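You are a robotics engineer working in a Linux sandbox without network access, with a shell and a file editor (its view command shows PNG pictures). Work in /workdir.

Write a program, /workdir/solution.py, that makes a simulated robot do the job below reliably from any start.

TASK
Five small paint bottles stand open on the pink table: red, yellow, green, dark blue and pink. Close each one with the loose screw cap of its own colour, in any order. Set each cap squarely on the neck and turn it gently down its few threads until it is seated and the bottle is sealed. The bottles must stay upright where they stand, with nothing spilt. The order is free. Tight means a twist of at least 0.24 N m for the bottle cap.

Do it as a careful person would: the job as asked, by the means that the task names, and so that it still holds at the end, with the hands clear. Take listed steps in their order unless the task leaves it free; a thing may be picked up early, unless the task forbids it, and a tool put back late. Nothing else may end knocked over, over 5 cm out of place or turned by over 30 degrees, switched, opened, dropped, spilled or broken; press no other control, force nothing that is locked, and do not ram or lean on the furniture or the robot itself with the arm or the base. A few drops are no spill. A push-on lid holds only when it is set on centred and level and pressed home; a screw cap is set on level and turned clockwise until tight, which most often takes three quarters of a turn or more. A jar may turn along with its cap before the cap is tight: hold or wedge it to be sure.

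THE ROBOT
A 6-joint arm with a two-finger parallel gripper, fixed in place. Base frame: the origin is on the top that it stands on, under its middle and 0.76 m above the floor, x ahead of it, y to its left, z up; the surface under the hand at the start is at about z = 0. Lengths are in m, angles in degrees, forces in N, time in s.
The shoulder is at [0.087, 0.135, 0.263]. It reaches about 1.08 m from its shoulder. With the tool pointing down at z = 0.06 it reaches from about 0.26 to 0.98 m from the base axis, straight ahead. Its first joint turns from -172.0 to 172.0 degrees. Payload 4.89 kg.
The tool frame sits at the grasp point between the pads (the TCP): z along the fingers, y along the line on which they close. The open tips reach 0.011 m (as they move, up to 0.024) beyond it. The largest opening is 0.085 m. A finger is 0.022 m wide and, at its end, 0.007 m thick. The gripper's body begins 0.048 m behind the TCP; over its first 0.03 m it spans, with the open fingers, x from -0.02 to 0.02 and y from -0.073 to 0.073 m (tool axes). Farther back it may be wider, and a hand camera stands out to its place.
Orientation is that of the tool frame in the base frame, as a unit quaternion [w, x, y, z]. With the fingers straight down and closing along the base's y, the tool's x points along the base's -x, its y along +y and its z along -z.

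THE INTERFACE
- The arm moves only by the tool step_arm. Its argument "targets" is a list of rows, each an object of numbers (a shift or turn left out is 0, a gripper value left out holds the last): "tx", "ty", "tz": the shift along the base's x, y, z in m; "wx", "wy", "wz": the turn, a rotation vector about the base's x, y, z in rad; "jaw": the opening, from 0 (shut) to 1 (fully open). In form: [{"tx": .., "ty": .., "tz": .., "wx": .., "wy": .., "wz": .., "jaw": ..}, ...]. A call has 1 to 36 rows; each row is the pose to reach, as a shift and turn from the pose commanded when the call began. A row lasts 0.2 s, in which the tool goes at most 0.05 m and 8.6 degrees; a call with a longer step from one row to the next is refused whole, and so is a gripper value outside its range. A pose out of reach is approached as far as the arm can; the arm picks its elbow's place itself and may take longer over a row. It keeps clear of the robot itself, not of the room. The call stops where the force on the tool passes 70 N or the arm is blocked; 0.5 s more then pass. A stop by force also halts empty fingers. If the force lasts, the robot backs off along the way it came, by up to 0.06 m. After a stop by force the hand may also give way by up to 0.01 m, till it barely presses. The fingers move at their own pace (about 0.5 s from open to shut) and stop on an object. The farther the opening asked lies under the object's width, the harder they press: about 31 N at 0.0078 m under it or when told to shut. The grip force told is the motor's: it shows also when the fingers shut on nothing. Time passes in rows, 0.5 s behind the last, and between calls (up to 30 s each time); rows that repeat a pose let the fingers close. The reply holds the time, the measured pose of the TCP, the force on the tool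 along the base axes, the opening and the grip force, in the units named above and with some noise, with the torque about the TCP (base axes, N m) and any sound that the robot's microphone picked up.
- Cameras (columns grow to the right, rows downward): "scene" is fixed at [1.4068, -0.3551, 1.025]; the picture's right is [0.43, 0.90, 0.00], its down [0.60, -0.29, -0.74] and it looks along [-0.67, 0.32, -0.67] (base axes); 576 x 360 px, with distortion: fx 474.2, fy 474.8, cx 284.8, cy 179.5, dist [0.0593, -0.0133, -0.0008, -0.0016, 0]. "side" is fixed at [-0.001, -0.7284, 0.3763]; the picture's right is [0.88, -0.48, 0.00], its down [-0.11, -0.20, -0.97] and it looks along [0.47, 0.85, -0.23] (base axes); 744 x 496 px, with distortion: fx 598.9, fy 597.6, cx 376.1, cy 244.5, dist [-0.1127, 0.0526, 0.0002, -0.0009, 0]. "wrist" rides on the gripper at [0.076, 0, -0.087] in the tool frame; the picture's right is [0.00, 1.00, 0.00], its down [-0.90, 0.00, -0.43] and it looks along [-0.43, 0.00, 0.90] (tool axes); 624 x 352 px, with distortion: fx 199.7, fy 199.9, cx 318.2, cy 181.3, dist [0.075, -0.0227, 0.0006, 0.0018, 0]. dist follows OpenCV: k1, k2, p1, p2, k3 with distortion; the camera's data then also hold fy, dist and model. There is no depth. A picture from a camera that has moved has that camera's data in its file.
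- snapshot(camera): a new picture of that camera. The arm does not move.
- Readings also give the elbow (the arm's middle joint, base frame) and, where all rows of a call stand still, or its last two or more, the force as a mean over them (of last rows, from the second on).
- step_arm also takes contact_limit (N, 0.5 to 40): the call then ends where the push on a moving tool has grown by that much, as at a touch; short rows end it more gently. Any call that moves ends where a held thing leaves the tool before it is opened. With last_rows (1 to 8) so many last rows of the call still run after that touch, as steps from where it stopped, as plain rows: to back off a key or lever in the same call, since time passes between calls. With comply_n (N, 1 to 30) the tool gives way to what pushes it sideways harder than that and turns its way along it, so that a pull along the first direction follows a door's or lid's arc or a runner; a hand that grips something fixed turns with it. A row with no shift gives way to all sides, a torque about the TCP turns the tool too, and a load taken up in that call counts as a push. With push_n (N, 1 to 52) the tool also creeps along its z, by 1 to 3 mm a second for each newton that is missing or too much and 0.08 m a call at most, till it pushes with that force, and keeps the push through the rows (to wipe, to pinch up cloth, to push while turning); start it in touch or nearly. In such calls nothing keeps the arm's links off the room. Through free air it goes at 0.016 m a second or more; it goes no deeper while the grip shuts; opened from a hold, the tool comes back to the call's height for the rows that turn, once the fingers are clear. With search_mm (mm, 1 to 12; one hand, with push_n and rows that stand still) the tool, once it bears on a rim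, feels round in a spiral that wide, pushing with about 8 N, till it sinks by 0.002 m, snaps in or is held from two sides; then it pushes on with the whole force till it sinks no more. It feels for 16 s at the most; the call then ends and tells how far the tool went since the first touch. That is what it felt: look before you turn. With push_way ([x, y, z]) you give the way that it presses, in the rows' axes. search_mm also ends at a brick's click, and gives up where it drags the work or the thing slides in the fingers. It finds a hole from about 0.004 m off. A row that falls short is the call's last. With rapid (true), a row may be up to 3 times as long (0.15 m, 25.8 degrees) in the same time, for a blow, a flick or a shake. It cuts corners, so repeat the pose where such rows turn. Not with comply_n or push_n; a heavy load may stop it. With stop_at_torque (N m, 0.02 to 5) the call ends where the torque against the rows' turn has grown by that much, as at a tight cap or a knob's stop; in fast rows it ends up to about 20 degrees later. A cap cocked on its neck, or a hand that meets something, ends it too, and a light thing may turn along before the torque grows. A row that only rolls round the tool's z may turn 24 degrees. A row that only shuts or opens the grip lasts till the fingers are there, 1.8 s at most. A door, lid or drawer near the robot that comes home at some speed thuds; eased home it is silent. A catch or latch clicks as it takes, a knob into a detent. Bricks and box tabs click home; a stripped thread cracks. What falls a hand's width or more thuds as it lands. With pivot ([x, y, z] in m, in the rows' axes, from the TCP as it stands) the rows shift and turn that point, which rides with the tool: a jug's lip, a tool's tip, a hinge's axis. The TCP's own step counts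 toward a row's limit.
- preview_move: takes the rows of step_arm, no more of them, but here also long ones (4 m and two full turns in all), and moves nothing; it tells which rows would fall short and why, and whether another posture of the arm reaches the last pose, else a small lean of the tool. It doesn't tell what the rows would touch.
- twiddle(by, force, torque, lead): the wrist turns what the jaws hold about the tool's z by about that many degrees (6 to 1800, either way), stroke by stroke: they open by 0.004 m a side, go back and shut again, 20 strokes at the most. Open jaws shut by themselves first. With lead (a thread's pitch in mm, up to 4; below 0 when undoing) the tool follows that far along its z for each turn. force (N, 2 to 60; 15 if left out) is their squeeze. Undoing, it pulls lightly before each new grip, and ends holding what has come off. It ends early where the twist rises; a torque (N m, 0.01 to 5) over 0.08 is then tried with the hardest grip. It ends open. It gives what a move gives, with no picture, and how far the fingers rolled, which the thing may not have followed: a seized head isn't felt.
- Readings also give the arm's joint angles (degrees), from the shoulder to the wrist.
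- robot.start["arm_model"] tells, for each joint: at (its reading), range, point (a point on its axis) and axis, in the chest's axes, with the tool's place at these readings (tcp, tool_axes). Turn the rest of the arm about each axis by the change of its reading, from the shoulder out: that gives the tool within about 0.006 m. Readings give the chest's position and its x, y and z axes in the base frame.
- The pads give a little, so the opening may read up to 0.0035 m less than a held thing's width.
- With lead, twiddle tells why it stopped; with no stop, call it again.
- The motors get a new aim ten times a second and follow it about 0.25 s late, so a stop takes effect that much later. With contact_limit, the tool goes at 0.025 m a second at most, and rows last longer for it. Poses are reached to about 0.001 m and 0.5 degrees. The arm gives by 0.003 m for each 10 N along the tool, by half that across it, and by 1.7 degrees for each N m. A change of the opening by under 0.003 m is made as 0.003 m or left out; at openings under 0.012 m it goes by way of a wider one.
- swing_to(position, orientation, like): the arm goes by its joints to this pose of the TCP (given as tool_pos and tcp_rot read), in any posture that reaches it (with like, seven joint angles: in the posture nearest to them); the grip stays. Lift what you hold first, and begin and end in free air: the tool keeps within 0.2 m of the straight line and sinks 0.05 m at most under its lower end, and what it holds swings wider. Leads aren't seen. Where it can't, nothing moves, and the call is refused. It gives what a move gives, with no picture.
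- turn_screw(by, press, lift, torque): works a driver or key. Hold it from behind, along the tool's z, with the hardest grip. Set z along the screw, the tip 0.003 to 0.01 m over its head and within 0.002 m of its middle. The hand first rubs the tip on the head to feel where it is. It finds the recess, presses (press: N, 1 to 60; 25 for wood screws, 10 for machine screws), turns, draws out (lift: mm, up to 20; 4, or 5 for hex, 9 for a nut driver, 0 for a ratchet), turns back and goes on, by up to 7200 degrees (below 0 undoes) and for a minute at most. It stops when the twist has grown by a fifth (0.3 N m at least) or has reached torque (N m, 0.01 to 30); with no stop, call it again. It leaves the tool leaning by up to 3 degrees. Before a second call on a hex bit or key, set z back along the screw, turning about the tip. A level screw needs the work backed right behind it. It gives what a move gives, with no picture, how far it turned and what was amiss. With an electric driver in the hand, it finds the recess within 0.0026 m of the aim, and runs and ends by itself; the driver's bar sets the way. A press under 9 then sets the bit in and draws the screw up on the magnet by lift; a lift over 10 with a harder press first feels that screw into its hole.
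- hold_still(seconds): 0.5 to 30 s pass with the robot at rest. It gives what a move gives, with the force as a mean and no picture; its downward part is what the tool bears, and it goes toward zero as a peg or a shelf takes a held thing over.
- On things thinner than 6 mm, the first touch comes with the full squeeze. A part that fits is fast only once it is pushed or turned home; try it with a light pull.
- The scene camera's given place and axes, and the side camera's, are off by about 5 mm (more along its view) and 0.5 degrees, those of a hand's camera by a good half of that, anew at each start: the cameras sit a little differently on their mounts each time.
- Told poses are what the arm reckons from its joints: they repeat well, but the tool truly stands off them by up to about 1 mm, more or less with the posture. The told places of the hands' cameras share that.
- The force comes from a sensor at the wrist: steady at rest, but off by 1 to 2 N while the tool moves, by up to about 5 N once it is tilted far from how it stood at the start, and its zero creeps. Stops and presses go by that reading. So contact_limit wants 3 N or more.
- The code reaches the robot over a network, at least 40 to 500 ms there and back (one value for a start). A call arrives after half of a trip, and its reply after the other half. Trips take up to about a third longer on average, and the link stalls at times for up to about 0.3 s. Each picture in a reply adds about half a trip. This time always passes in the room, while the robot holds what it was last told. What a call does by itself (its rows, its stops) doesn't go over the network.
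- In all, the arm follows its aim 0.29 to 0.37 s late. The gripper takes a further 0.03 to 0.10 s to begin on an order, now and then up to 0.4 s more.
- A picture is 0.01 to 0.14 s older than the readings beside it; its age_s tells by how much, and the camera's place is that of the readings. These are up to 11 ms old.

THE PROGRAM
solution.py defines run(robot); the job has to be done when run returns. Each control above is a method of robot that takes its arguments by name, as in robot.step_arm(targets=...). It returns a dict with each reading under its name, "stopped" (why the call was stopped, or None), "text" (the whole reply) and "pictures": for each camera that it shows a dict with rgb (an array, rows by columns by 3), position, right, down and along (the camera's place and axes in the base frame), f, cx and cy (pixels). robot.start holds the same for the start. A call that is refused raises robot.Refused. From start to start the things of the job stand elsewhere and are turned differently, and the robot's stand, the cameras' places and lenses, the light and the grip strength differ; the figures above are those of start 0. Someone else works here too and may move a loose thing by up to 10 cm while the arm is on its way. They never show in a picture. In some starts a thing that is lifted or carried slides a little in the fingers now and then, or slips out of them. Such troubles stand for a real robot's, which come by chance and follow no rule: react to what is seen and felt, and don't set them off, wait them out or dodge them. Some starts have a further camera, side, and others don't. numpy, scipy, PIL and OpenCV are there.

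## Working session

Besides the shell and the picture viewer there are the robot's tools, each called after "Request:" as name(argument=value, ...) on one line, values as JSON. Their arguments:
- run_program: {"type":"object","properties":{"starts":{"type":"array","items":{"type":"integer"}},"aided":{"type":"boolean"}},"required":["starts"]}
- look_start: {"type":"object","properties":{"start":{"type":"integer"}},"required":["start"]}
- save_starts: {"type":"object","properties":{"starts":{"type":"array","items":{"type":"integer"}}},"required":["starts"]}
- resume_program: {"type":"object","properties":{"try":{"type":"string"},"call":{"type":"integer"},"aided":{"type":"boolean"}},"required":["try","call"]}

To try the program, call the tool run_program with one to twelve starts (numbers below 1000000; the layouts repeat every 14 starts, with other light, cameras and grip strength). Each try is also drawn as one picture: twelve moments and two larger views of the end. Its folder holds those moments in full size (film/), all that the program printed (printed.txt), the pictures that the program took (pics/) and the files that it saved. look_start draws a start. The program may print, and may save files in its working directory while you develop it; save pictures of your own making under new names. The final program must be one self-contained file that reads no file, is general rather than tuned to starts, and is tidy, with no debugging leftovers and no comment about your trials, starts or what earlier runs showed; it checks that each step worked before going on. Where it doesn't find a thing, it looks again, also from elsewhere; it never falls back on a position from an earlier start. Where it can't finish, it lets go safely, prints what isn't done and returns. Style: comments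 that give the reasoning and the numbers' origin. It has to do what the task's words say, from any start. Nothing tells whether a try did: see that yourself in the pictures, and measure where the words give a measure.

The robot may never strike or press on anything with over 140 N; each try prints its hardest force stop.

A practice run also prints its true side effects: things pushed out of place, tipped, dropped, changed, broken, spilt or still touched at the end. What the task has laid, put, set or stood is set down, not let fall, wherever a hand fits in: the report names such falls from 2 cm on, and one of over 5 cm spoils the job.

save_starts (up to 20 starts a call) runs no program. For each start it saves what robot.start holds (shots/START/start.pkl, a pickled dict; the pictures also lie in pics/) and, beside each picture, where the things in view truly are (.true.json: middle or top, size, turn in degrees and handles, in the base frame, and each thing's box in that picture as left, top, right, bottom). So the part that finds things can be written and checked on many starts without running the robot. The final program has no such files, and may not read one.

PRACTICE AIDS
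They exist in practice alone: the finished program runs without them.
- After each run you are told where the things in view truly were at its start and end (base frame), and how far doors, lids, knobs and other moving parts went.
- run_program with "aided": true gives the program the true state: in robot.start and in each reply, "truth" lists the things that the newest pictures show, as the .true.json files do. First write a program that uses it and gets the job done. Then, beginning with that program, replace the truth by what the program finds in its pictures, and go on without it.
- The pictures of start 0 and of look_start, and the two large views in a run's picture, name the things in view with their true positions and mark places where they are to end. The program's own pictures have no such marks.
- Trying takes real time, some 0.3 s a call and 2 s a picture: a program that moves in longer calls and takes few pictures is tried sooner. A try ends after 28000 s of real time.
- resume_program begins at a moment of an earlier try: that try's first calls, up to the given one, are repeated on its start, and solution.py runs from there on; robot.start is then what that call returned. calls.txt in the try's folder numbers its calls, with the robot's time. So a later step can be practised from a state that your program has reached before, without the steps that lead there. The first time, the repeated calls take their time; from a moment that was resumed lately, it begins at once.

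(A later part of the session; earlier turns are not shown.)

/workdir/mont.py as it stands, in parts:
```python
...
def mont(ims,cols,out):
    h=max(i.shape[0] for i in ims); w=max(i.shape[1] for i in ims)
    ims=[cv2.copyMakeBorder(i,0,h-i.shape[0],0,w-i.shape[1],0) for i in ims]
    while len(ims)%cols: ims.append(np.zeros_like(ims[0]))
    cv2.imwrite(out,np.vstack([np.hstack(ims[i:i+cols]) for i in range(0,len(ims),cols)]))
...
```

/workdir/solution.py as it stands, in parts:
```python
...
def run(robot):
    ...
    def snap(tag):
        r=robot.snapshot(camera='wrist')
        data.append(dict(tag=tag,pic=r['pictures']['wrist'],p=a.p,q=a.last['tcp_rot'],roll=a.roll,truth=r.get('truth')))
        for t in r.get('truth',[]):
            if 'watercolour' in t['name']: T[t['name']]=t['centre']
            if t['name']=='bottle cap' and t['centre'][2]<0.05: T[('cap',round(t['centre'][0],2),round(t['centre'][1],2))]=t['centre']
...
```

```bash
cd /workdir; cat > dat.py <<'E'
import pickle,glob,numpy as np
RUNS=sorted(glob.glob('/workdir/runs/00[89]_start*/data.pkl'))
COL=['blue','red','yellow','green','pink']
def load(f):
    D=pickle.load(open(f,'rb')); T=D['T']
    caps=sorted([np.array(v[:2]) for k,v in T.items() if k[0]=='cap'],key=lambda c:c[0]+c[1])
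    caps=dict(zip(COL,caps))
    bots={k.split()[-2]:np.array(v[:2]) for k,v in T.items() if k[0]!='cap'}
    return D['data'],caps,{k:v for k,v in bots.items() if k in COL}
E
cat > /tmp/v.py <<'E'
import sys; sys.path.insert(0,'/workdir')
from dat import *; from mont import mont; import cv2
ims=[]
for f,k in ((RUNS[2],7),(RUNS[5],9),(RUNS[9],1),(RUNS[12],6)):
    D,c,b=load(f); im=D[k]['pic']['rgb'].astype(np.float32)
    L=np.log(cv2.GaussianBlur(im,(0,0),0.8)+6)
    a=L[...,0]-L[...,1]; bb=L[...,2]-L[...,1]
    cm=lambda x,lo,hi: cv2.applyColorMap(np.clip((x-lo)/(hi-lo)*255,0,255).astype('uint8'),cv2.COLORMAP_TURBO)
    ims+=[x[:260,60:560] for x in (im[:,:,::-1].astype('uint8'),cm(a,-0.2,0.8),cm(bb,-0.4,0.5))]
mont(ims,3,'/tmp/a.png')
E
python3 /tmp/v.py
```

```text
(no output)
```

View /tmp/a.png

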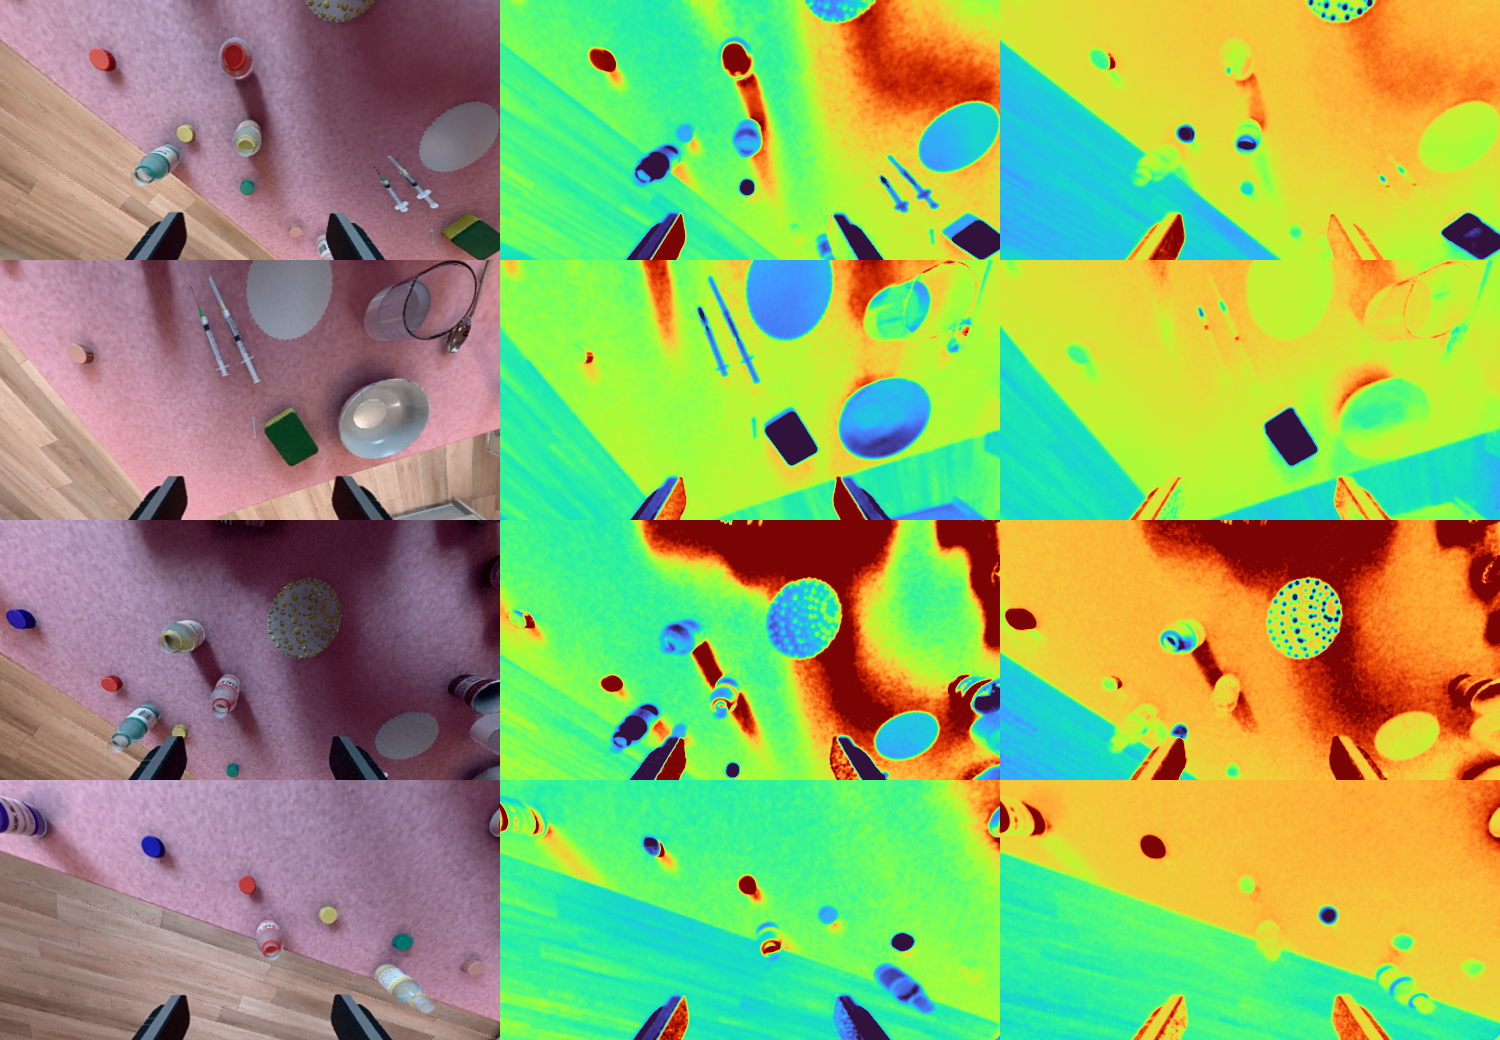

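```bash
cd /workdir; cat > vis0.py <<'E'
import numpy as np, cv2
def project(pic,P):
    A=np.array([pic['right'],pic['down'],pic['along']]); q=(P-pic['position'])@A.T
    z=np.maximum(q[...,2],1e-3); x=q[...,0]/z; y=q[...,1]/z
    k1,k2,p1,p2,k3=pic['dist']; r2=np.minimum(x*x+y*y,3.2); g=1+r2*(k1+r2*(k2+r2*k3))
    return (pic['f']*(x*g+2*p1*x*y+p2*(r2+2*x*x))+pic['cx']).astype(np.float32),(pic['fy']*(y*g+p1*(r2+2*y*y)+2*p2*x*y)+pic['cy']).astype(np.float32)
def ortho(pic,img,c,z,half,res):
    g=np.arange(-half,half+res/2,res); X,Y=np.meshgrid(c[0]+g,c[1]+g)
    u,v=project(pic,np.dstack([X,Y,np.full_like(X,z)]))
    return cv2.remap(img,u,v,cv2.INTER_CUBIC)
E
cat > /tmp/v.py <<'E'
import sys; sys.path.insert(0,'/workdir')
from dat import *; from mont import mont; from vis0 import *
ims=[]
d=pickle.load(open('shots/0/start.pkl','rb')); pic=d['pictures']['side']
for c in ((0.317,-0.125),(0.516,-0.028),(0.665,-0.165),(0.868,0.156)):
    c=np.array(c); v=c-pic['position'][:2]; v/=np.linalg.norm(v); t=np.array([v[1],-v[0]])
    S,Z=np.meshgrid(np.arange(-0.035,0.035,0.00025),np.arange(0.13,-0.02,-0.00025))
    P=np.dstack([c[0]+S*t[0],c[1]+S*t[1],Z]); u,w=project(pic,P)
    im=cv2.remap(pic['rgb'][:,:,::-1].copy(),u,w,cv2.INTER_CUBIC)
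    for z in range(0,121,10):
        y=int((0.13-z/1000)/0.00025); cv2.line(im,(0,y),(25,y),(0,255,255)); cv2.putText(im,str(z),(0,y),0,0.4,(0,255,255))
    ims.append(im)
mont(ims,4,'/tmp/a.png')
# radial profiles and colours
np.set_printoptions(precision=2,suppress=True,linewidth=200)
st={}
for f in RUNS:
    D,caps,bots=load(f)
    for d in D:
        if d['tag'][0]!='top': continue
        c=d['tag'][3]; iscap=d['tag'][1][0]=='cap'
        src=caps if iscap else bots
        k=min(src,key=lambda k:np.linalg.norm(src[k]-c))
        if np.linalg.norm(src[k]-c)>0.01: continue
        L=np.log(d['pic']['rgb'].astype(np.float32)+8)
        F=np.dstack([L[...,0]-L[...,1],L[...,2]-L[...,1],L.mean(2)])
        o=ortho(d['pic'],F,c,0.016 if iscap else 0.11,0.04,0.001)
        g=np.arange(-40,41); r=np.hypot(*np.meshgrid(g,g))
        i=np.median(o[r<5],0); out=np.median(o[(r>24)&(r<38)],0)
        st.setdefault((iscap,k),[]).append(np.r_[i,i-out])
for k in sorted(st):
    a=np.array(st[k]); print(k,len(a),'min',a.min(0),'med',np.median(a,0),'max',a.max(0))
E
python3 /tmp/v.py
```

```text
(False, 'blue') 28 min [ 0.    1.64  2.95 -0.23  1.47 -2.19] med [ 0.08  2.85  3.13 -0.12  2.68 -2.05] max [ 0.5   2.98  3.34  0.31  2.81 -1.48]
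(False, 'green') 28 min [-2.64 -0.09  3.52 -2.98 -0.4  -1.31] med [-2.4  -0.05  3.74 -2.71 -0.22 -1.17] max [-2.09 -0.03  3.86 -2.47 -0.14 -0.53]
(False, 'pink') 28 min [ 0.24 -0.08  4.24 -0.01 -0.27 -0.39] med [ 0.32  0.01  4.75  0.04 -0.15 -0.23] max [ 0.53  0.1   4.88  0.07 -0.1  -0.12]
(False, 'red') 28 min [ 1.18  0.02  3.77  0.99 -0.16 -1.02] med [ 1.34  0.09  4.15  1.15 -0.1  -0.9 ] max [ 1.64  0.23  4.42  1.4  -0.01 -0.66]
(False, 'yellow') 28 min [-0.01 -1.06  4.1  -0.2  -1.23 -0.93] med [ 0.06 -0.56  4.58 -0.15 -0.78 -0.33] max [ 0.23 -0.44  4.89 -0.01 -0.63 -0.17]
(True, 'blue') 28 min [-0.39  2.02  3.34 -0.59  1.87 -1.66] med [-0.2   2.19  3.61 -0.44  2.03 -1.49] max [ 0.13  2.46  3.84 -0.13  2.29 -1.39]
(True, 'green') 28 min [-2.5  -0.13  3.87 -2.91 -0.23 -1.  ] med [-2.38 -0.07  4.03 -2.6  -0.22 -0.93] max [-2.18 -0.02  4.17 -2.43 -0.2  -0.67]
(True, 'pink') 28 min [ 0.26 -0.09  4.8  -0.07 -0.22 -0.14] med [ 0.28 -0.03  4.97 -0.   -0.17 -0.01] max [ 0.42  0.02  5.24  0.06 -0.15  0.09]
(True, 'red') 28 min [ 0.94 -0.48  3.65  0.72 -0.64 -1.28] med [ 1.03  0.03  4.56  0.83 -0.14 -0.51] max [ 1.59  0.1   4.79  1.34 -0.12 -0.45]
(True, 'yellow') 28 min [-0.01 -0.87  4.4  -0.34 -1.   -0.54] med [ 0.03 -0.4   5.07 -0.19 -0.57  0.03] max [ 0.28 -0.36  5.2   0.01 -0.54  0.3 ]
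```

View /tmp/a.png

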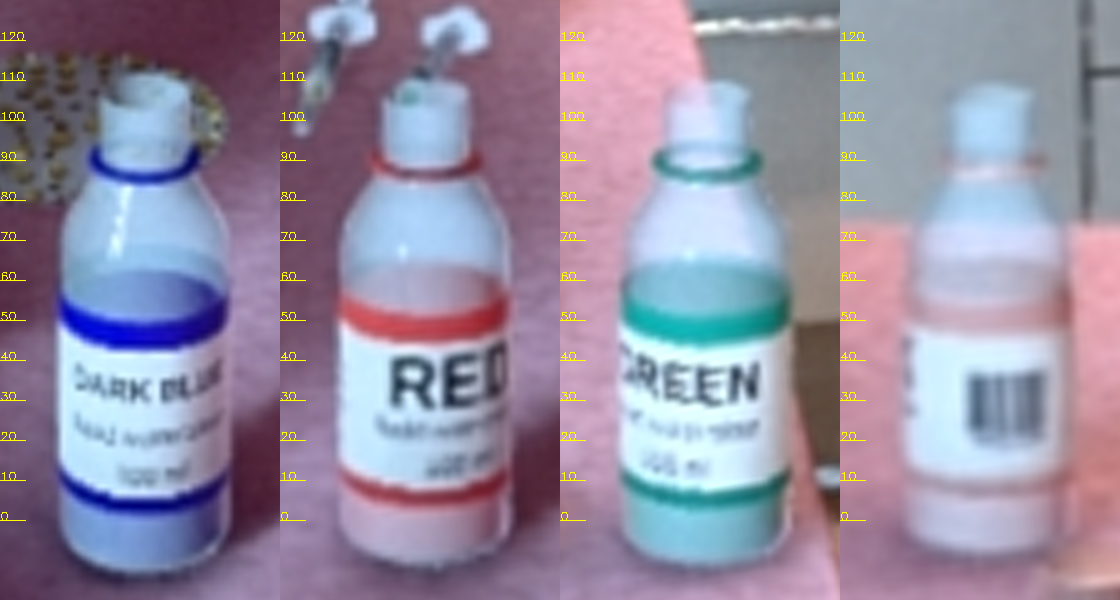

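```bash
cd /workdir; cat > vis1.py <<'E'
import numpy as np, cv2
from scipy import ndimage
from vis0 import project
PAINTS={'red':(1.0,-0.13),'yellow':(-0.17,-0.6),'green':(-2.6,-0.22),'blue':(-0.3,2.2),'pink':(0.02,-0.18)}
def feats(rgb):
    L=np.log(rgb.astype(np.float32)+8)
    return np.dstack([L[...,0]-L[...,1],L[...,2]-L[...,1],L[...,0]])
class View:
    def __init__(s,pic,open_=True):
        s.pic=pic; rgb=pic['rgb']; s.C=pic['position']
        s.d=feats(cv2.GaussianBlur(rgb,(0,0),0.8))-feats(cv2.medianBlur(rgb,91))
        da,db,dr=s.d.transpose(2,0,1)
        shadow=(dr<-0.12)&(da>0)&(da<-1.5*dr+0.0)&(np.abs(db)<0.6)
        s.fg=np.where(shadow,0,np.clip((np.hypot(da,db)-0.06)/0.08,0,1)).astype(np.float32)
        v,u=np.mgrid[:rgb.shape[0],:rgb.shape[1]]; du=np.abs(u-pic['cx']); dv=v-200
        hand=(dv>0)&(du<110+1.5*dv)&~(open_&(du<60)&(dv<90))
        s.free=(~hand).astype(np.float32)
    def sample(s,img,X,Y,z):
        u,v=project(s.pic,np.dstack([X,Y,np.full_like(X,z)]))
        return cv2.remap(img,u,v,cv2.INTER_LINEAR)
def grid(c,half,res):
    g=np.arange(-half,half+res/2,res); return np.meshgrid(c[0]+g,c[1]+g)
def peaks(S,X,Y,thr,size):
    m=(S==ndimage.maximum_filter(S,size))&(S>thr)
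    out=[]
    for s,x,y in sorted(zip(S[m],X[m],Y[m]),reverse=True):
        if all(np.hypot(x-o[1][0],y-o[1][1])>0.02 for o in out): out.append((float(s),np.array([x,y])))
    return out
def bottle_map(views,X,Y):
    bands=((0.015,0.035),(0.05,0.07),(0.088,0.102))
    num=np.zeros((3,)+X.shape); den=np.zeros_like(num)
    for w in views:
        dx,dy=X-w.C[0],Y-w.C[1]; d=np.hypot(dx,dy)+1e-6
        tx,ty=-dy/d,dx/d
        img=np.dstack([w.fg,w.free])
        wt=np.clip((1.5-d/w.C[2])/0.5,0,1)
        for i,band in enumerate(bands):
            for z in band:
                c=w.sample(img,X,Y,z)
                r=0.011 if i<2 else 0.005
                ins=(c[...,0]+w.sample(w.fg,X+r*tx,Y+r*ty,z)+w.sample(w.fg,X-r*tx,Y-r*ty,z))/3
                out=(w.sample(w.fg,X+0.032*tx,Y+0.032*ty,z)+w.sample(w.fg,X-0.032*tx,Y-0.032*ty,z))/2
                k=wt*c[...,1]
                num[i]+=k*(ins-0.7*out); den[i]+=k
    B=num/(den+0.7)
    return (B.min(0)+B.mean(0))/2
def cap_map(views,X,Y):
    res=X[0,1]-X[0,0]
    num=np.zeros(X.shape); den=np.zeros(X.shape); col=np.zeros(X.shape+(3,))
    n=int(0.03/res); g=np.arange(-n,n+1)*res; r=np.hypot(*np.meshgrid(g,g))
    disc=(r<0.0105).astype(np.float32); disc/=disc.sum()
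    ring=((r>0.021)&(r<0.029)).astype(np.float32); ring/=ring.sum()
    for w in views:
        d=np.hypot(X-w.C[0],Y-w.C[1])
        o=w.sample(np.dstack([w.fg,w.free]),X,Y,0.012)
        k=np.clip((1.3-d/w.C[2])/0.8,0,1)*(cv2.filter2D(o[...,1],-1,disc)>0.99)
        s=np.clip(cv2.filter2D(o[...,0],-1,disc)-1.5*cv2.filter2D(o[...,0],-1,ring),0,1)
        num+=k*s; den+=k
        col+=(k*s)[...,None]*cv2.filter2D(w.sample(w.d,X,Y,0.014),-1,disc)
    return num/(den+0.3),col/(num[...,None]+1e-6)
E
cat > /tmp/v.py <<'E'
import sys,time; sys.path.insert(0,'/workdir')
from dat import *; from mont import mont; from vis1 import *
np.set_printoptions(precision=2,suppress=True,linewidth=200)
ims=[]
for f in RUNS:
    D,caps,bots=load(f); t=time.time()
    V=[View(d['pic']) for d in D if d['tag'][0]=='survey']
    X,Y=grid((0.5,-0.05),0.6,0.005)
    B=bottle_map(V,X,Y); pb=peaks(B,X,Y,0.1,7)
    X2,Y2=grid((0.5,-0.05),0.6,0.003)
    C,col=cap_map(V,X2,Y2); pc=peaks(C,X2,Y2,0.1,9)
    def rep(p,tr):
        s=''
        for k,c in tr.items():
            b=min(p,key=lambda q:np.linalg.norm(q[1]-c)); s+=' %s %.2f/%d'%(k[0],b[0],1e3*np.linalg.norm(b[1]-c))
        fs=[q for q in p if min(np.linalg.norm(q[1]-c) for c in tr.values())>0.015][:3]
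        return s+' | '+' '.join('%.2f%s'%q for q in fs)
    print(f.split('/')[-2][9:],'%.1fs'%(time.time()-t),'B',rep(pb,{k:bots[k] for k in COL})); print('        C',rep(pc,caps))
    if len(ims)<6: ims+=[cv2.resize((np.clip(M,0,1)*255).astype('uint8'),(400,400)) for M in (B,C)]
mont(ims,3,'/tmp/a.png')
E
python3 /tmp/v.py
```

```text
1 6.1s B  b 0.74/10 r 0.71/4 y 0.87/6 g 0.81/9 p 0.61/2 | 0.67[0.21 0.19] 0.58[ 0.32 -0.01] 0.58[0.33 0.07]
        C  b 0.90/4 r 0.91/1 y 0.87/3 g 0.84/4 p 0.88/1 | 0.58[ 0.06 -0.28] 0.57[-0.01 -0.38] 0.55[0.73 0.26]
13 5.5s B  b 0.72/5 r 0.63/7 y 0.84/2 g 0.80/7 p 0.61/14 | 0.73[ 0.29 -0.05] 0.54[0.85 0.38] 0.53[ 0.28 -0.1 ]
        C  b 0.83/2 r 0.83/3 y 0.86/2 g 0.79/1 p 0.75/3 | 0.58[ 0.13 -0.29] 0.56[-0.07 -0.26] 0.54[ 0.06 -0.38]
28 3.6s B  b 0.68/8 r 0.71/9 y 0.75/9 g 0.66/14 p 0.73/6 | 0.62[0.23 0.19] 0.58[0.35 0.11] 0.58[ 0.11 -0.25]
        C  b 0.92/3 r 0.90/3 y 0.84/5 g 0.73/3 p 0.70/3 | 0.64[0.76 0.29] 0.63[0.08 0.33] 0.59[ 0.02 -0.34]
30 4.7s B  b 0.74/13 r 0.67/9 y 0.73/13 g 0.62/12 p 0.62/17 | 0.67[ 0.28 -0.09] 0.66[ 0.29 -0.04] 0.64[ 0.24 -0.15]
        C  b 0.84/2 r 0.79/3 y 0.76/5 g 0.67/6 p 0.47/3 | 0.63[ 0.06 -0.37] 0.62[ 0.13 -0.28] 0.54[ 0.02 -0.41]
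31 5.4s B  b 0.71/16 r 0.71/12 y 0.79/9 g 0.68/15 p 0.80/11 | 0.71[ 0.2  -0.47] 0.71[0.21 0.19] 0.68[ 0.6  -0.24]
        C  b 0.90/10 r 0.88/9 y 0.80/9 g 0.82/10 p 0.77/9 | 0.62[ 0.29 -0.07] 0.59[-0.02 -0.38] 0.56[ 0.05 -0.28]
32 3.5s B  b 0.71/12 r 0.76/8 y 0.91/10 g 0.78/12 p 0.89/11 | 0.58[ 0.32 -0.05] 0.57[0.33 0.18] 0.57[0.17 0.28]
        C  b 0.89/2 r 0.85/1 y 0.73/2 g 0.85/4 p 0.72/1 | 0.60[ 0.09 -0.32] 0.59[ 0.02 -0.42] 0.55[0.77 0.22]
33 5.8s B  b 0.64/2 r 0.59/10 y 0.66/8 g 0.80/6 p 0.63/11 | 0.68[ 0.24 -0.14] 0.65[0.21 0.2 ] 0.60[0.33 0.07]
        C  b 0.88/8 r 0.89/7 y 0.84/6 g 0.63/4 p 0.73/3 | 0.58[-0.01 -0.37] 0.57[ 0.06 -0.28] 0.54[-0.1  -0.31]
34 5.5s B  b 0.68/6 r 0.67/12 y 0.84/14 g 0.69/13 p 0.87/14 | 0.72[0.23 0.2 ] 0.60[ 0.32 -0.01] 0.58[0.33 0.07]
        C  b 0.91/7 r 0.87/8 y 0.84/6 g 0.88/8 p 0.64/5 | 0.57[ 0.05 -0.28] 0.57[-0.02 -0.38] 0.55[0.73 0.25]
35 4.5s B  b 0.75/8 r 0.71/7 y 0.78/4 g 0.52/13 p 0.57/20 | 0.66[ 0.24 -0.16] 0.64[0.21 0.19] 0.58[ 0.32 -0.01]
        C  b 0.90/4 r 0.89/4 y 0.85/6 g 0.65/4 p 0.69/1 | 0.57[ 0.06 -0.28] 0.55[-0.01 -0.38] 0.51[ 0.19 -0.16]
36 4.9s B  b 0.79/9 r 0.74/8 y 0.79/10 g 0.70/10 p 0.75/1 | 0.65[0.22 0.2 ] 0.58[ 0.32 -0.01] 0.54[0.33 0.07]
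        C  b 0.92/5 r 0.91/3 y 0.74/3 g 0.84/4 p 0.82/3 | 0.57[-0.01 -0.38] 0.56[ 0.06 -0.28] 0.52[0.73 0.26]
37 4.7s B  b 0.65/13 r 0.51/8 y 0.85/8 g 0.64/10 p 0.86/14 | 0.65[0.22 0.2 ] 0.60[ 0.32 -0.01] 0.56[ 0.25 -0.15]
        C  b 0.87/1 r 0.90/3 y 0.86/3 g 0.84/7 p 0.50/3 | 0.62[ 0.29 -0.07] 0.57[ 0.06 -0.28] 0.56[-0.01 -0.38]
38 5.2s B  b 0.77/10 r 0.71/8 y 0.81/8 g 0.66/9 p 0.66/6 | 0.65[0.23 0.2 ] 0.65[0.21 0.2 ] 0.59[ 0.32 -0.01]
        C  b 0.85/4 r 0.83/3 y 0.53/3 g 0.78/4 p 0.75/3 | 0.57[ 0.06 -0.28] 0.56[-0.01 -0.38] 0.55[ 0.26 -0.14]
39 3.2s B  b 0.56/10 r 0.46/5 y 0.70/8 g 0.74/9 p 0.71/11 | 0.63[ 0.24 -0.15] 0.61[0.23 0.2 ] 0.57[ 0.11 -0.26]
        C  b 0.92/3 r 0.90/0 y 0.88/2 g 0.87/3 p 0.87/3 | 0.64[0.08 0.33] 0.63[0.77 0.29] 0.57[ 0.1  -0.25]
40 4.1s B  b 0.77/9 r 0.76/10 y 0.82/9 g 0.53/14 p 0.77/15 | 0.77[0.9 0.3] 0.63[0.23 0.2 ] 0.58[0.8  0.41]
        C  b 0.87/4 r 0.72/4 y 0.85/5 g 0.83/6 p 0.78/3 | 0.64[0.76 0.29] 0.63[0.08 0.33] 0.58[ 0.02 -0.34]
```

```bash
cd /workdir; ls; cat lib1.py; cat vis0.py; cat vis1.py; cat dat.py; cat /tmp/v.py; cat solution.py
```

```text
__pycache__
dat.py
lib0.py
lib1.py
mont.py
pics
runs
shots
solution.py
start0
vis0.py
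vis1.py
import numpy as np, math, pickle, time
from scipy.spatial.transform import Rotation as Rot
DOWN=Rot.from_quat([0,1,0,0])
AX=np.array([0.06,0.0]); SIDE=0.134
def rot_of(q): return Rot.from_quat([q[1],q[2],q[3],q[0]])
def heading(xy):
    d=np.asarray(xy)[:2]-AX
    return math.degrees(math.atan2(d[1],d[0])-math.asin(SIDE/np.hypot(*d)))
def down(yaw): return Rot.from_euler('z',yaw,degrees=True)*DOWN
def polar(r,az): return AX+r*np.array([math.cos(math.radians(az)),math.sin(math.radians(az))])
class Arm:
    def __init__(s,robot): s.r=robot; s.last=robot.start
    @property
    def p(s): return np.array(s.last['tool_pos'],float)
    @property
    def R(s): return rot_of(s.last['tcp_rot'])
    @property
    def roll(s): return s.last['joint angles'][-1]
    def go(s,p,roll,jaw=None):
        p0=s.p; r0=s.roll; p=np.array(p,float)
        d0=p0[:2]-AX; d1=p[:2]-AX
        a=np.array([np.hypot(*d0),math.degrees(math.atan2(d0[1],d0[0])),p0[2],r0]); b=np.array([np.hypot(*d1),math.degrees(math.atan2(d1[1],d1[0])),p[2],roll])
        L=np.sqrt((a[0]-b[0])**2+(math.radians(a[1]-b[1])*max(a[0],b[0]))**2+(a[2]-b[2])**2)
        n=max(1,math.ceil(L/0.04),math.ceil((abs(heading(p)-heading(p0))+abs(roll-r0))/7))
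        poses=[]
        for i in range(1,n+1):
            q=a+(b-a)*i/n; xy=polar(q[0],q[1]); poses.append((np.r_[xy,q[2]],down(heading(xy)-q[3])))
        base=(s.p,s.R)
        for k in range(0,n,20):
            rows=[]
            for pp,RR in poses[k:k+20]:
                row=dict(zip(['tx','ty','tz','wx','wy','wz'],map(float,np.r_[pp-base[0],(RR*base[1].inv()).as_rotvec()])))
                if jaw is not None: row['jaw']=float(jaw)
                rows.append(row)
            s.last=s.r.step_arm(targets=rows); base=(pp,RR)
            if s.last['stopped']: print('stopped',s.last['stopped']); break
    def cam_over(s,xy,z,roll):
        t=np.array(xy,float)
        for i in range(8):
            t=xy-down(heading(t)-roll).apply([0.076,0,0])[:2]
        return np.r_[t,z]
import numpy as np, cv2
def project(pic,P):
    A=np.array([pic['right'],pic['down'],pic['along']]); q=(P-pic['position'])@A.T
    z=np.maximum(q[...,2],1e-3); x=q[...,0]/z; y=q[...,1]/z
    k1,k2,p1,p2,k3=pic['dist']; r2=np.minimum(x*x+y*y,3.2); g=1+r2*(k1+r2*(k2+r2*k3))
    return (pic['f']*(x*g+2*p1*x*y+p2*(r2+2*x*x))+pic['cx']).astype(np.float32),(pic['fy']*(y*g+p1*(r2+2*y*y)+2*p2*x*y)+pic['cy']).astype(np.float32)
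def ortho(pic,img,c,z,half,res):
    g=np.arange(-half,half+res/2,res); X,Y=np.meshgrid(c[0]+g,c[1]+g)
    u,v=project(pic,np.dstack([X,Y,np.full_like(X,z)]))
    return cv2.remap(img,u,v,cv2.INTER_CUBIC)
import numpy as np, cv2
from scipy import ndimage
from vis0 import project
PAINTS={'red':(1.0,-0.13),'yellow':(-0.17,-0.6),'green':(-2.6,-0.22),'blue':(-0.3,2.2),'pink':(0.02,-0.18)}
def feats(rgb):
    L=np.log(rgb.astype(np.float32)+8)
    return np.dstack([L[...,0]-L[...,1],L[...,2]-L[...,1],L[...,0]])
class View:
    def __init__(s,pic,open_=True):
        s.pic=pic; rgb=pic['rgb']; s.C=pic['position']
        s.d=feats(cv2.GaussianBlur(rgb,(0,0),0.8))-feats(cv2.medianBlur(rgb,91))
        da,db,dr=s.d.transpose(2,0,1)
        shadow=(dr<-0.12)&(da>0)&(da<-1.5*dr+0.0)&(np.abs(db)<0.6)
        s.fg=np.where(shadow,0,np.clip((np.hypot(da,db)-0.06)/0.08,0,1)).astype(np.float32)
        v,u=np.mgrid[:rgb.shape[0],:rgb.shape[1]]; du=np.abs(u-pic['cx']); dv=v-200
        hand=(dv>0)&(du<110+1.5*dv)&~(open_&(du<60)&(dv<90))
        s.free=(~hand).astype(np.float32)
    def sample(s,img,X,Y,z):
        u,v=project(s.pic,np.dstack([X,Y,np.full_like(X,z)]))
        return cv2.remap(img,u,v,cv2.INTER_LINEAR)
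def grid(c,half,res):
    g=np.arange(-half,half+res/2,res); return np.meshgrid(c[0]+g,c[1]+g)
def peaks(S,X,Y,thr,size):
    m=(S==ndimage.maximum_filter(S,size))&(S>thr)
    out=[]
    for s,x,y in sorted(zip(S[m],X[m],Y[m]),reverse=True):
        if all(np.hypot(x-o[1][0],y-o[1][1])>0.02 for o in out): out.append((float(s),np.array([x,y])))
    return out
def bottle_map(views,X,Y):
    bands=((0.015,0.035),(0.05,0.07),(0.088,0.102))
    num=np.zeros((3,)+X.shape); den=np.zeros_like(num)
    for w in views:
        dx,dy=X-w.C[0],Y-w.C[1]; d=np.hypot(dx,dy)+1e-6
        tx,ty=-dy/d,dx/d
        img=np.dstack([w.fg,w.free])
        wt=np.clip((1.5-d/w.C[2])/0.5,0,1)
        for i,band in enumerate(bands):
            for z in band:
                c=w.sample(img,X,Y,z)
                r=0.011 if i<2 else 0.005
                ins=(c[...,0]+w.sample(w.fg,X+r*tx,Y+r*ty,z)+w.sample(w.fg,X-r*tx,Y-r*ty,z))/3
                out=(w.sample(w.fg,X+0.032*tx,Y+0.032*ty,z)+w.sample(w.fg,X-0.032*tx,Y-0.032*ty,z))/2
                k=wt*c[...,1]
                num[i]+=k*(ins-0.7*out); den[i]+=k
    B=num/(den+0.7)
    return (B.min(0)+B.mean(0))/2
def cap_map(views,X,Y):
    res=X[0,1]-X[0,0]
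    num=np.zeros(X.shape); den=np.zeros(X.shape); col=np.zeros(X.shape+(3,))
    n=int(0.03/res); g=np.arange(-n,n+1)*res; r=np.hypot(*np.meshgrid(g,g))
    disc=(r<0.0105).astype(np.float32); disc/=disc.sum()
    ring=((r>0.021)&(r<0.029)).astype(np.float32); ring/=ring.sum()
    for w in views:
        d=np.hypot(X-w.C[0],Y-w.C[1])
        o=w.sample(np.dstack([w.fg,w.free]),X,Y,0.012)
        k=np.clip((1.3-d/w.C[2])/0.8,0,1)*(cv2.filter2D(o[...,1],-1,disc)>0.99)
        s=np.clip(cv2.filter2D(o[...,0],-1,disc)-1.5*cv2.filter2D(o[...,0],-1,ring),0,1)
        num+=k*s; den+=k
        col+=(k*s)[...,None]*cv2.filter2D(w.sample(w.d,X,Y,0.014),-1,disc)
    return num/(den+0.3),col/(num[...,None]+1e-6)
import pickle,glob,numpy as np
RUNS=sorted(glob.glob('/workdir/runs/00[89]_start*/data.pkl'))
COL=['blue','red','yellow','green','pink']
def load(f):
    D=pickle.load(open(f,'rb')); T=D['T']
    caps=sorted([np.array(v[:2]) for k,v in T.items() if k[0]=='cap'],key=lambda c:c[0]+c[1])
    caps=dict(zip(COL,caps))
    bots={k.split()[-2]:np.array(v[:2]) for k,v in T.items() if k[0]!='cap'}
    return D['data'],caps,{k:v for k,v in bots.items() if k in COL}
import sys,time; sys.path.insert(0,'/workdir')
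from dat import *; from mont import mont; from vis1 import *
np.set_printoptions(precision=2,suppress=True,linewidth=200)
ims=[]
for f in RUNS:
    D,caps,bots=load(f); t=time.time()
    V=[View(d['pic']) for d in D if d['tag'][0]=='survey']
    X,Y=grid((0.5,-0.05),0.6,0.005)
    B=bottle_map(V,X,Y); pb=peaks(B,X,Y,0.1,7)
    X2,Y2=grid((0.5,-0.05),0.6,0.003)
    C,col=cap_map(V,X2,Y2); pc=peaks(C,X2,Y2,0.1,9)
    def rep(p,tr):
        s=''
        for k,c in tr.items():
            b=min(p,key=lambda q:np.linalg.norm(q[1]-c)); s+=' %s %.2f/%d'%(k[0],b[0],1e3*np.linalg.norm(b[1]-c))
        fs=[q for q in p if min(np.linalg.norm(q[1]-c) for c in tr.values())>0.015][:3]
        return s+' | '+' '.join('%.2f%s'%q for q in fs)
    print(f.split('/')[-2][9:],'%.1fs'%(time.time()-t),'B',rep(pb,{k:bots[k] for k in COL})); print('        C',rep(pc,caps))
    if len(ims)<6: ims+=[cv2.resize((np.clip(M,0,1)*255).astype('uint8'),(400,400)) for M in (B,C)]
mont(ims,3,'/tmp/a.png')
import sys; sys.path.insert(0,'/workdir')
from lib1 import *
def run(robot):
    a=Arm(robot); data=[]; T={}
    rng=np.random.default_rng(0)
    def snap(tag):
        r=robot.snapshot(camera='wrist')
        data.append(dict(tag=tag,pic=r['pictures']['wrist'],p=a.p,q=a.last['tcp_rot'],roll=a.roll,truth=r.get('truth')))
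        for t in r.get('truth',[]):
            if 'watercolour' in t['name']: T[t['name']]=t['centre']
            if t['name']=='bottle cap' and t['centre'][2]<0.05: T[('cap',round(t['centre'][0],2),round(t['centre'][1],2))]=t['centre']
    a.go([*a.p[:2],0.28],a.roll)
    views=[(0.36,az) for az in (35,0,-35,-70)]+[(0.56,az) for az in (-75,-50,-25,0,25)]+[(0.78,az) for az in (22,4,-14,-32)]
    for r,az in views:
        xy=polar(r,az); a.go([*xy,0.28],heading(xy)-az); snap(('survey',r,az))
    print(T)
    items=sorted(T.items(),key=lambda kv:-math.atan2(kv[1][1],kv[1][0]))
    for name,c in items:
        if np.hypot(c[0]-0.06,c[1])>0.93 or c[1]>0.33: continue
        c=np.array(c[:2]); r=np.hypot(*(c-AX))
        rolls=(-100,80) if r<0.85 else (-165,165)
        if abs(a.roll-rolls[1])<abs(a.roll-rolls[0]): rolls=rolls[::-1]
        for roll in rolls:
            a.go(a.cam_over(c+rng.normal(0,0.003,2),0.155,roll),roll); snap(('top',name,roll,c))
    pickle.dump(dict(data=data,T=T),open('data.pkl','wb'))
```

```bash
cd /workdir; cat lib0.py; cat mont.py; ls runs; ls shots/0 shots/0/pics; cat shots/0/pics/000_scene.true.json | head -c 2500
```

```text
import numpy as np, math, pickle, time
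from scipy.spatial.transform import Rotation as Rot
DOWN=Rot.from_quat([0,1,0,0])
def rot_of(q): return Rot.from_quat([q[1],q[2],q[3],q[0]])
def down(yaw): return Rot.from_euler('z',yaw,degrees=True)*DOWN
class Arm:
    def __init__(s,robot):
        s.r=robot; s.last=robot.start
        s.p=np.array(robot.start['tool_pos'],float); s.R=rot_of(robot.start['tcp_rot']); s.jaw=1
    def sync(s):
        s.p=np.array(s.last['tool_pos'],float); s.R=rot_of(s.last['tcp_rot'])
    def show(s,tag):
        r=s.last
        R=rot_of(r['tcp_rot']); e=(R*DOWN.inv()).as_euler('zyx',degrees=True)
        tt=''
        for t in r.get('truth',[]):
            if 'bottle' in t['name'] and np.hypot(t['centre'][0]-r['tool_pos'][0],t['centre'][1]-r['tool_pos'][1])<0.03:
                tt+=' | %s %s %.0f/%s'%('cap' if 'cap' in t['name'] else 'bot',t['centre'],t['yaw'],t['tilt'])
        print(tag,'t',r['time'],'p',r['tool_pos'],'e %.1f %.1f %.1f'%tuple(e),'F',r['contact_force'],'T',r['ft_torque'],'w',r['gripper_width'],r['finger_force'],r['stopped'] or '',tt)
        extra=[l for l in r['text'].split('\n') if l.split(':')[0] not in r and l!=r['stopped']]
        if 0: print('      ',extra)
    def go(s,p=None,R=None,jaw=None,step=0.045,astep=8,n=None,hold=0,**kw):
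        p=s.p if p is None else np.array(p,float); R=s.R if R is None else R
        d=p-s.p; w=(R*s.R.inv()).as_rotvec()
        if n is None: n=max(1,math.ceil(np.linalg.norm(d)/step),math.ceil(np.degrees(np.linalg.norm(w))/astep))
        rows=[]
        for i in list(range(1,n+1))+[n]*hold:
            a=i/n
            row=dict(zip(['tx','ty','tz','wx','wy','wz'],map(float,np.r_[d*a,w*a])))
            if jaw is not None: row['jaw']=float(jaw)
            rows.append(row)
        s.last=s.r.step_arm(targets=rows,**kw)
        s.p=p; s.R=R
        if s.last['stopped'] or 'push_n' in kw: s.sync()
        return s.last
import sys,cv2,numpy as np
def mont(ims,cols,out):
    h=max(i.shape[0] for i in ims); w=max(i.shape[1] for i in ims)
    ims=[cv2.copyMakeBorder(i,0,h-i.shape[0],0,w-i.shape[1],0) for i in ims]
    while len(ims)%cols: ims.append(np.zeros_like(ims[0]))
    cv2.imwrite(out,np.vstack([np.hstack(ims[i:i+cols]) for i in range(0,len(ims),cols)]))
if __name__=='__main__':
    mont([cv2.imread(f) for f in sys.argv[3:]],int(sys.argv[2]),sys.argv[1])
002_start0
003_start0
004_start0
005_start0
006_start0
007_start0
008_start1
008_start13
009_start28
009_start30
009_start31
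009_start32
009_start33
009_start34
009_start35
009_start36
009_start37
009_start38
009_start39
009_start40
shots/0:
pics
start.pkl

shots/0/pics:
000_scene.json
000_scene.png
000_scene.true.json
000_side.json
000_side.png
000_side.true.json
000_wrist.json
000_wrist.png
000_wrist.true.json
{"time_s": 0.0, "things": [{"name": "bottle of green watercolour", "centre": [0.665, -0.165, 0.055], "size": [0.042, 0.042, 0.11], "yaw": -72.0, "tilt": 0, "foot_top_z": [0.0, 0.11], "box": [219, 245, 237, 282]}, {"name": "bottle of red watercolour", "centre": [0.516, -0.028, 0.055], "size": [0.042, 0.042, 0.11], "yaw": -11.0, "tilt": 0, "foot_top_z": [0.0, 0.11], "box": [248, 192, 263, 226]}, {"name": "bottle of yellow watercolour", "centre": [0.619, -0.016, 0.055], "size": [0.042, 0.042, 0.11], "yaw": 68.0, "tilt": 0, "foot_top_z": [0.0, 0.11], "box": [266, 214, 282, 249]}, {"name": "bottle of dark blue watercolour", "centre": [0.317, -0.125, 0.055], "size": [0.042, 0.042, 0.11], "yaw": -22.0, "tilt": 0, "foot_top_z": [0.0, 0.11], "box": [193, 159, 210, 193]}, {"name": "bottle of pink watercolour", "centre": [0.868, 0.156, 0.055], "size": [0.042, 0.042, 0.11], "yaw": -159.0, "tilt": 0, "foot_top_z": [0.0, 0.11], "box": [368, 261, 389, 297]}, {"name": "bottle cap", "centre": [0.728, -0.021, 0.008], "size": [0.028, 0.028, 0.016], "yaw": 45.0, "tilt": 0, "foot_top_z": [0.0, 0.016], "box": [284, 266, 295, 278]}, {"name": "bottle cap", "centre": [0.622, -0.127, 0.008], "size": [0.028, 0.028, 0.016], "yaw": 45.0, "tilt": 0, "foot_top_z": [0.0, 0.016], "box": [233, 251, 243, 263]}, {"name": "scalloped card", "centre": [0.405, 0.111, 0.001], "size": [0.123, 0.122, 0.003], "yaw": 20.0, "tilt": 0, "foot_top_z": [0.0, 0.003], "box": [264, 171, 302, 197]}, {"name": "bottle cap", "centre": [0.834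, 0.085, 0.008], "size": [0.028, 0.028, 0.016], "yaw": 45.0, "tilt": 0, "foot_top_z": [0.0, 0.016], "box": [339, 282, 351, 295]}, {"name": "bottle cap", "centre": [0.516, -0.233, 0.008], "size": [0.028, 0.028, 0.016], "yaw": 45.0, "tilt": 0, "foot_top_z": [0.0, 0.016], "box": [183, 237, 193, 248]}, {"name": "green-hub syringe", "centre": [0.725, 0.257, 0.005], "size": [0.024, 0.013, 0.112], "yaw": -49.0, "tilt": 91, "foot_top_z": [-0.002, 0.013], "box": [359, 232, 399, 247]}, {"name": "green-hub syringe plunger", "centre": [0.749, 0.277, 0.006], "handles": [[0.776, 0.301, 0.007]], "moves": "slides", "axis": [0.75, 0.66, 0.02], "now": -0.0, "shut_open": [0.0, 0.053], "box": [375, 236, 403, 247]}, {"name": "yellow-hub syringe", "centre": [0.703, 0.286, 0.005], "size": [0.024, 0.013, 0.112], "yaw": -42.0, "tilt": 91, "foot_top_z": [-0.002, 0.013], "box": [365, 225, 403, 237]}, {"name": "stacked paper cup", "centre": [0.266, 0.03, 0.025], "size": [0.061, 0.061, 0.058], "yaw": 169
```

View /workdir/start0/pics/000_scene.png

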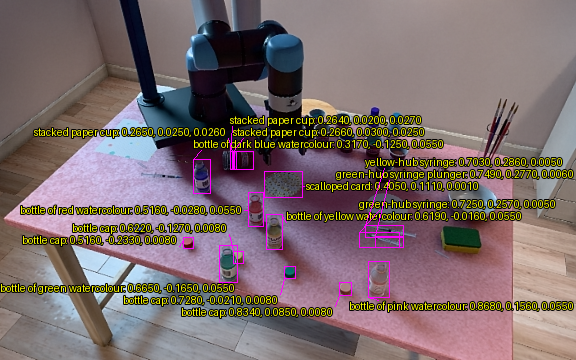

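```bash
cd /workdir; cat > /tmp/m.py <<'E'
import sys; sys.path.insert(0,'/workdir')
from dat import *; from mont import mont
import cv2
D,caps,bots=load(RUNS[2])
print(RUNS[2],caps,bots)
mont([d['pic']['rgb'][:,:,::-1] for d in D if d['tag'][0]=='survey'][:12],3,'/tmp/a.png')
ims=[]
for f in RUNS:
    D,caps,bots=load(f)
    for k in COL:
        for d in D:
            if d['tag'][0]=='top' and np.linalg.norm(d['tag'][3]-bots[k])<0.003:
                ims.append(cv2.resize(d['pic']['rgb'][35:135,268:368,::-1],None,fx=1.8,fy=1.8,interpolation=cv2.INTER_CUBIC)); break
        else: ims.append(np.zeros((180,180,3),'uint8'))
mont(ims,10,'/tmp/b.png')
E
python3 /tmp/m.py
```

```text
/workdir/runs/009_start28/data.pkl {'blue': array([ 0.41 , -0.339]), 'red': array([ 0.516, -0.233]), 'yellow': array([ 0.622, -0.127]), 'green': array([ 0.728, -0.021]), 'pink': array([0.834, 0.085])} {'green': array([ 0.665, -0.165]), 'red': array([ 0.516, -0.028]), 'yellow': array([ 0.619, -0.016]), 'blue': array([ 0.317, -0.125]), 'pink': array([0.868, 0.156])}
```

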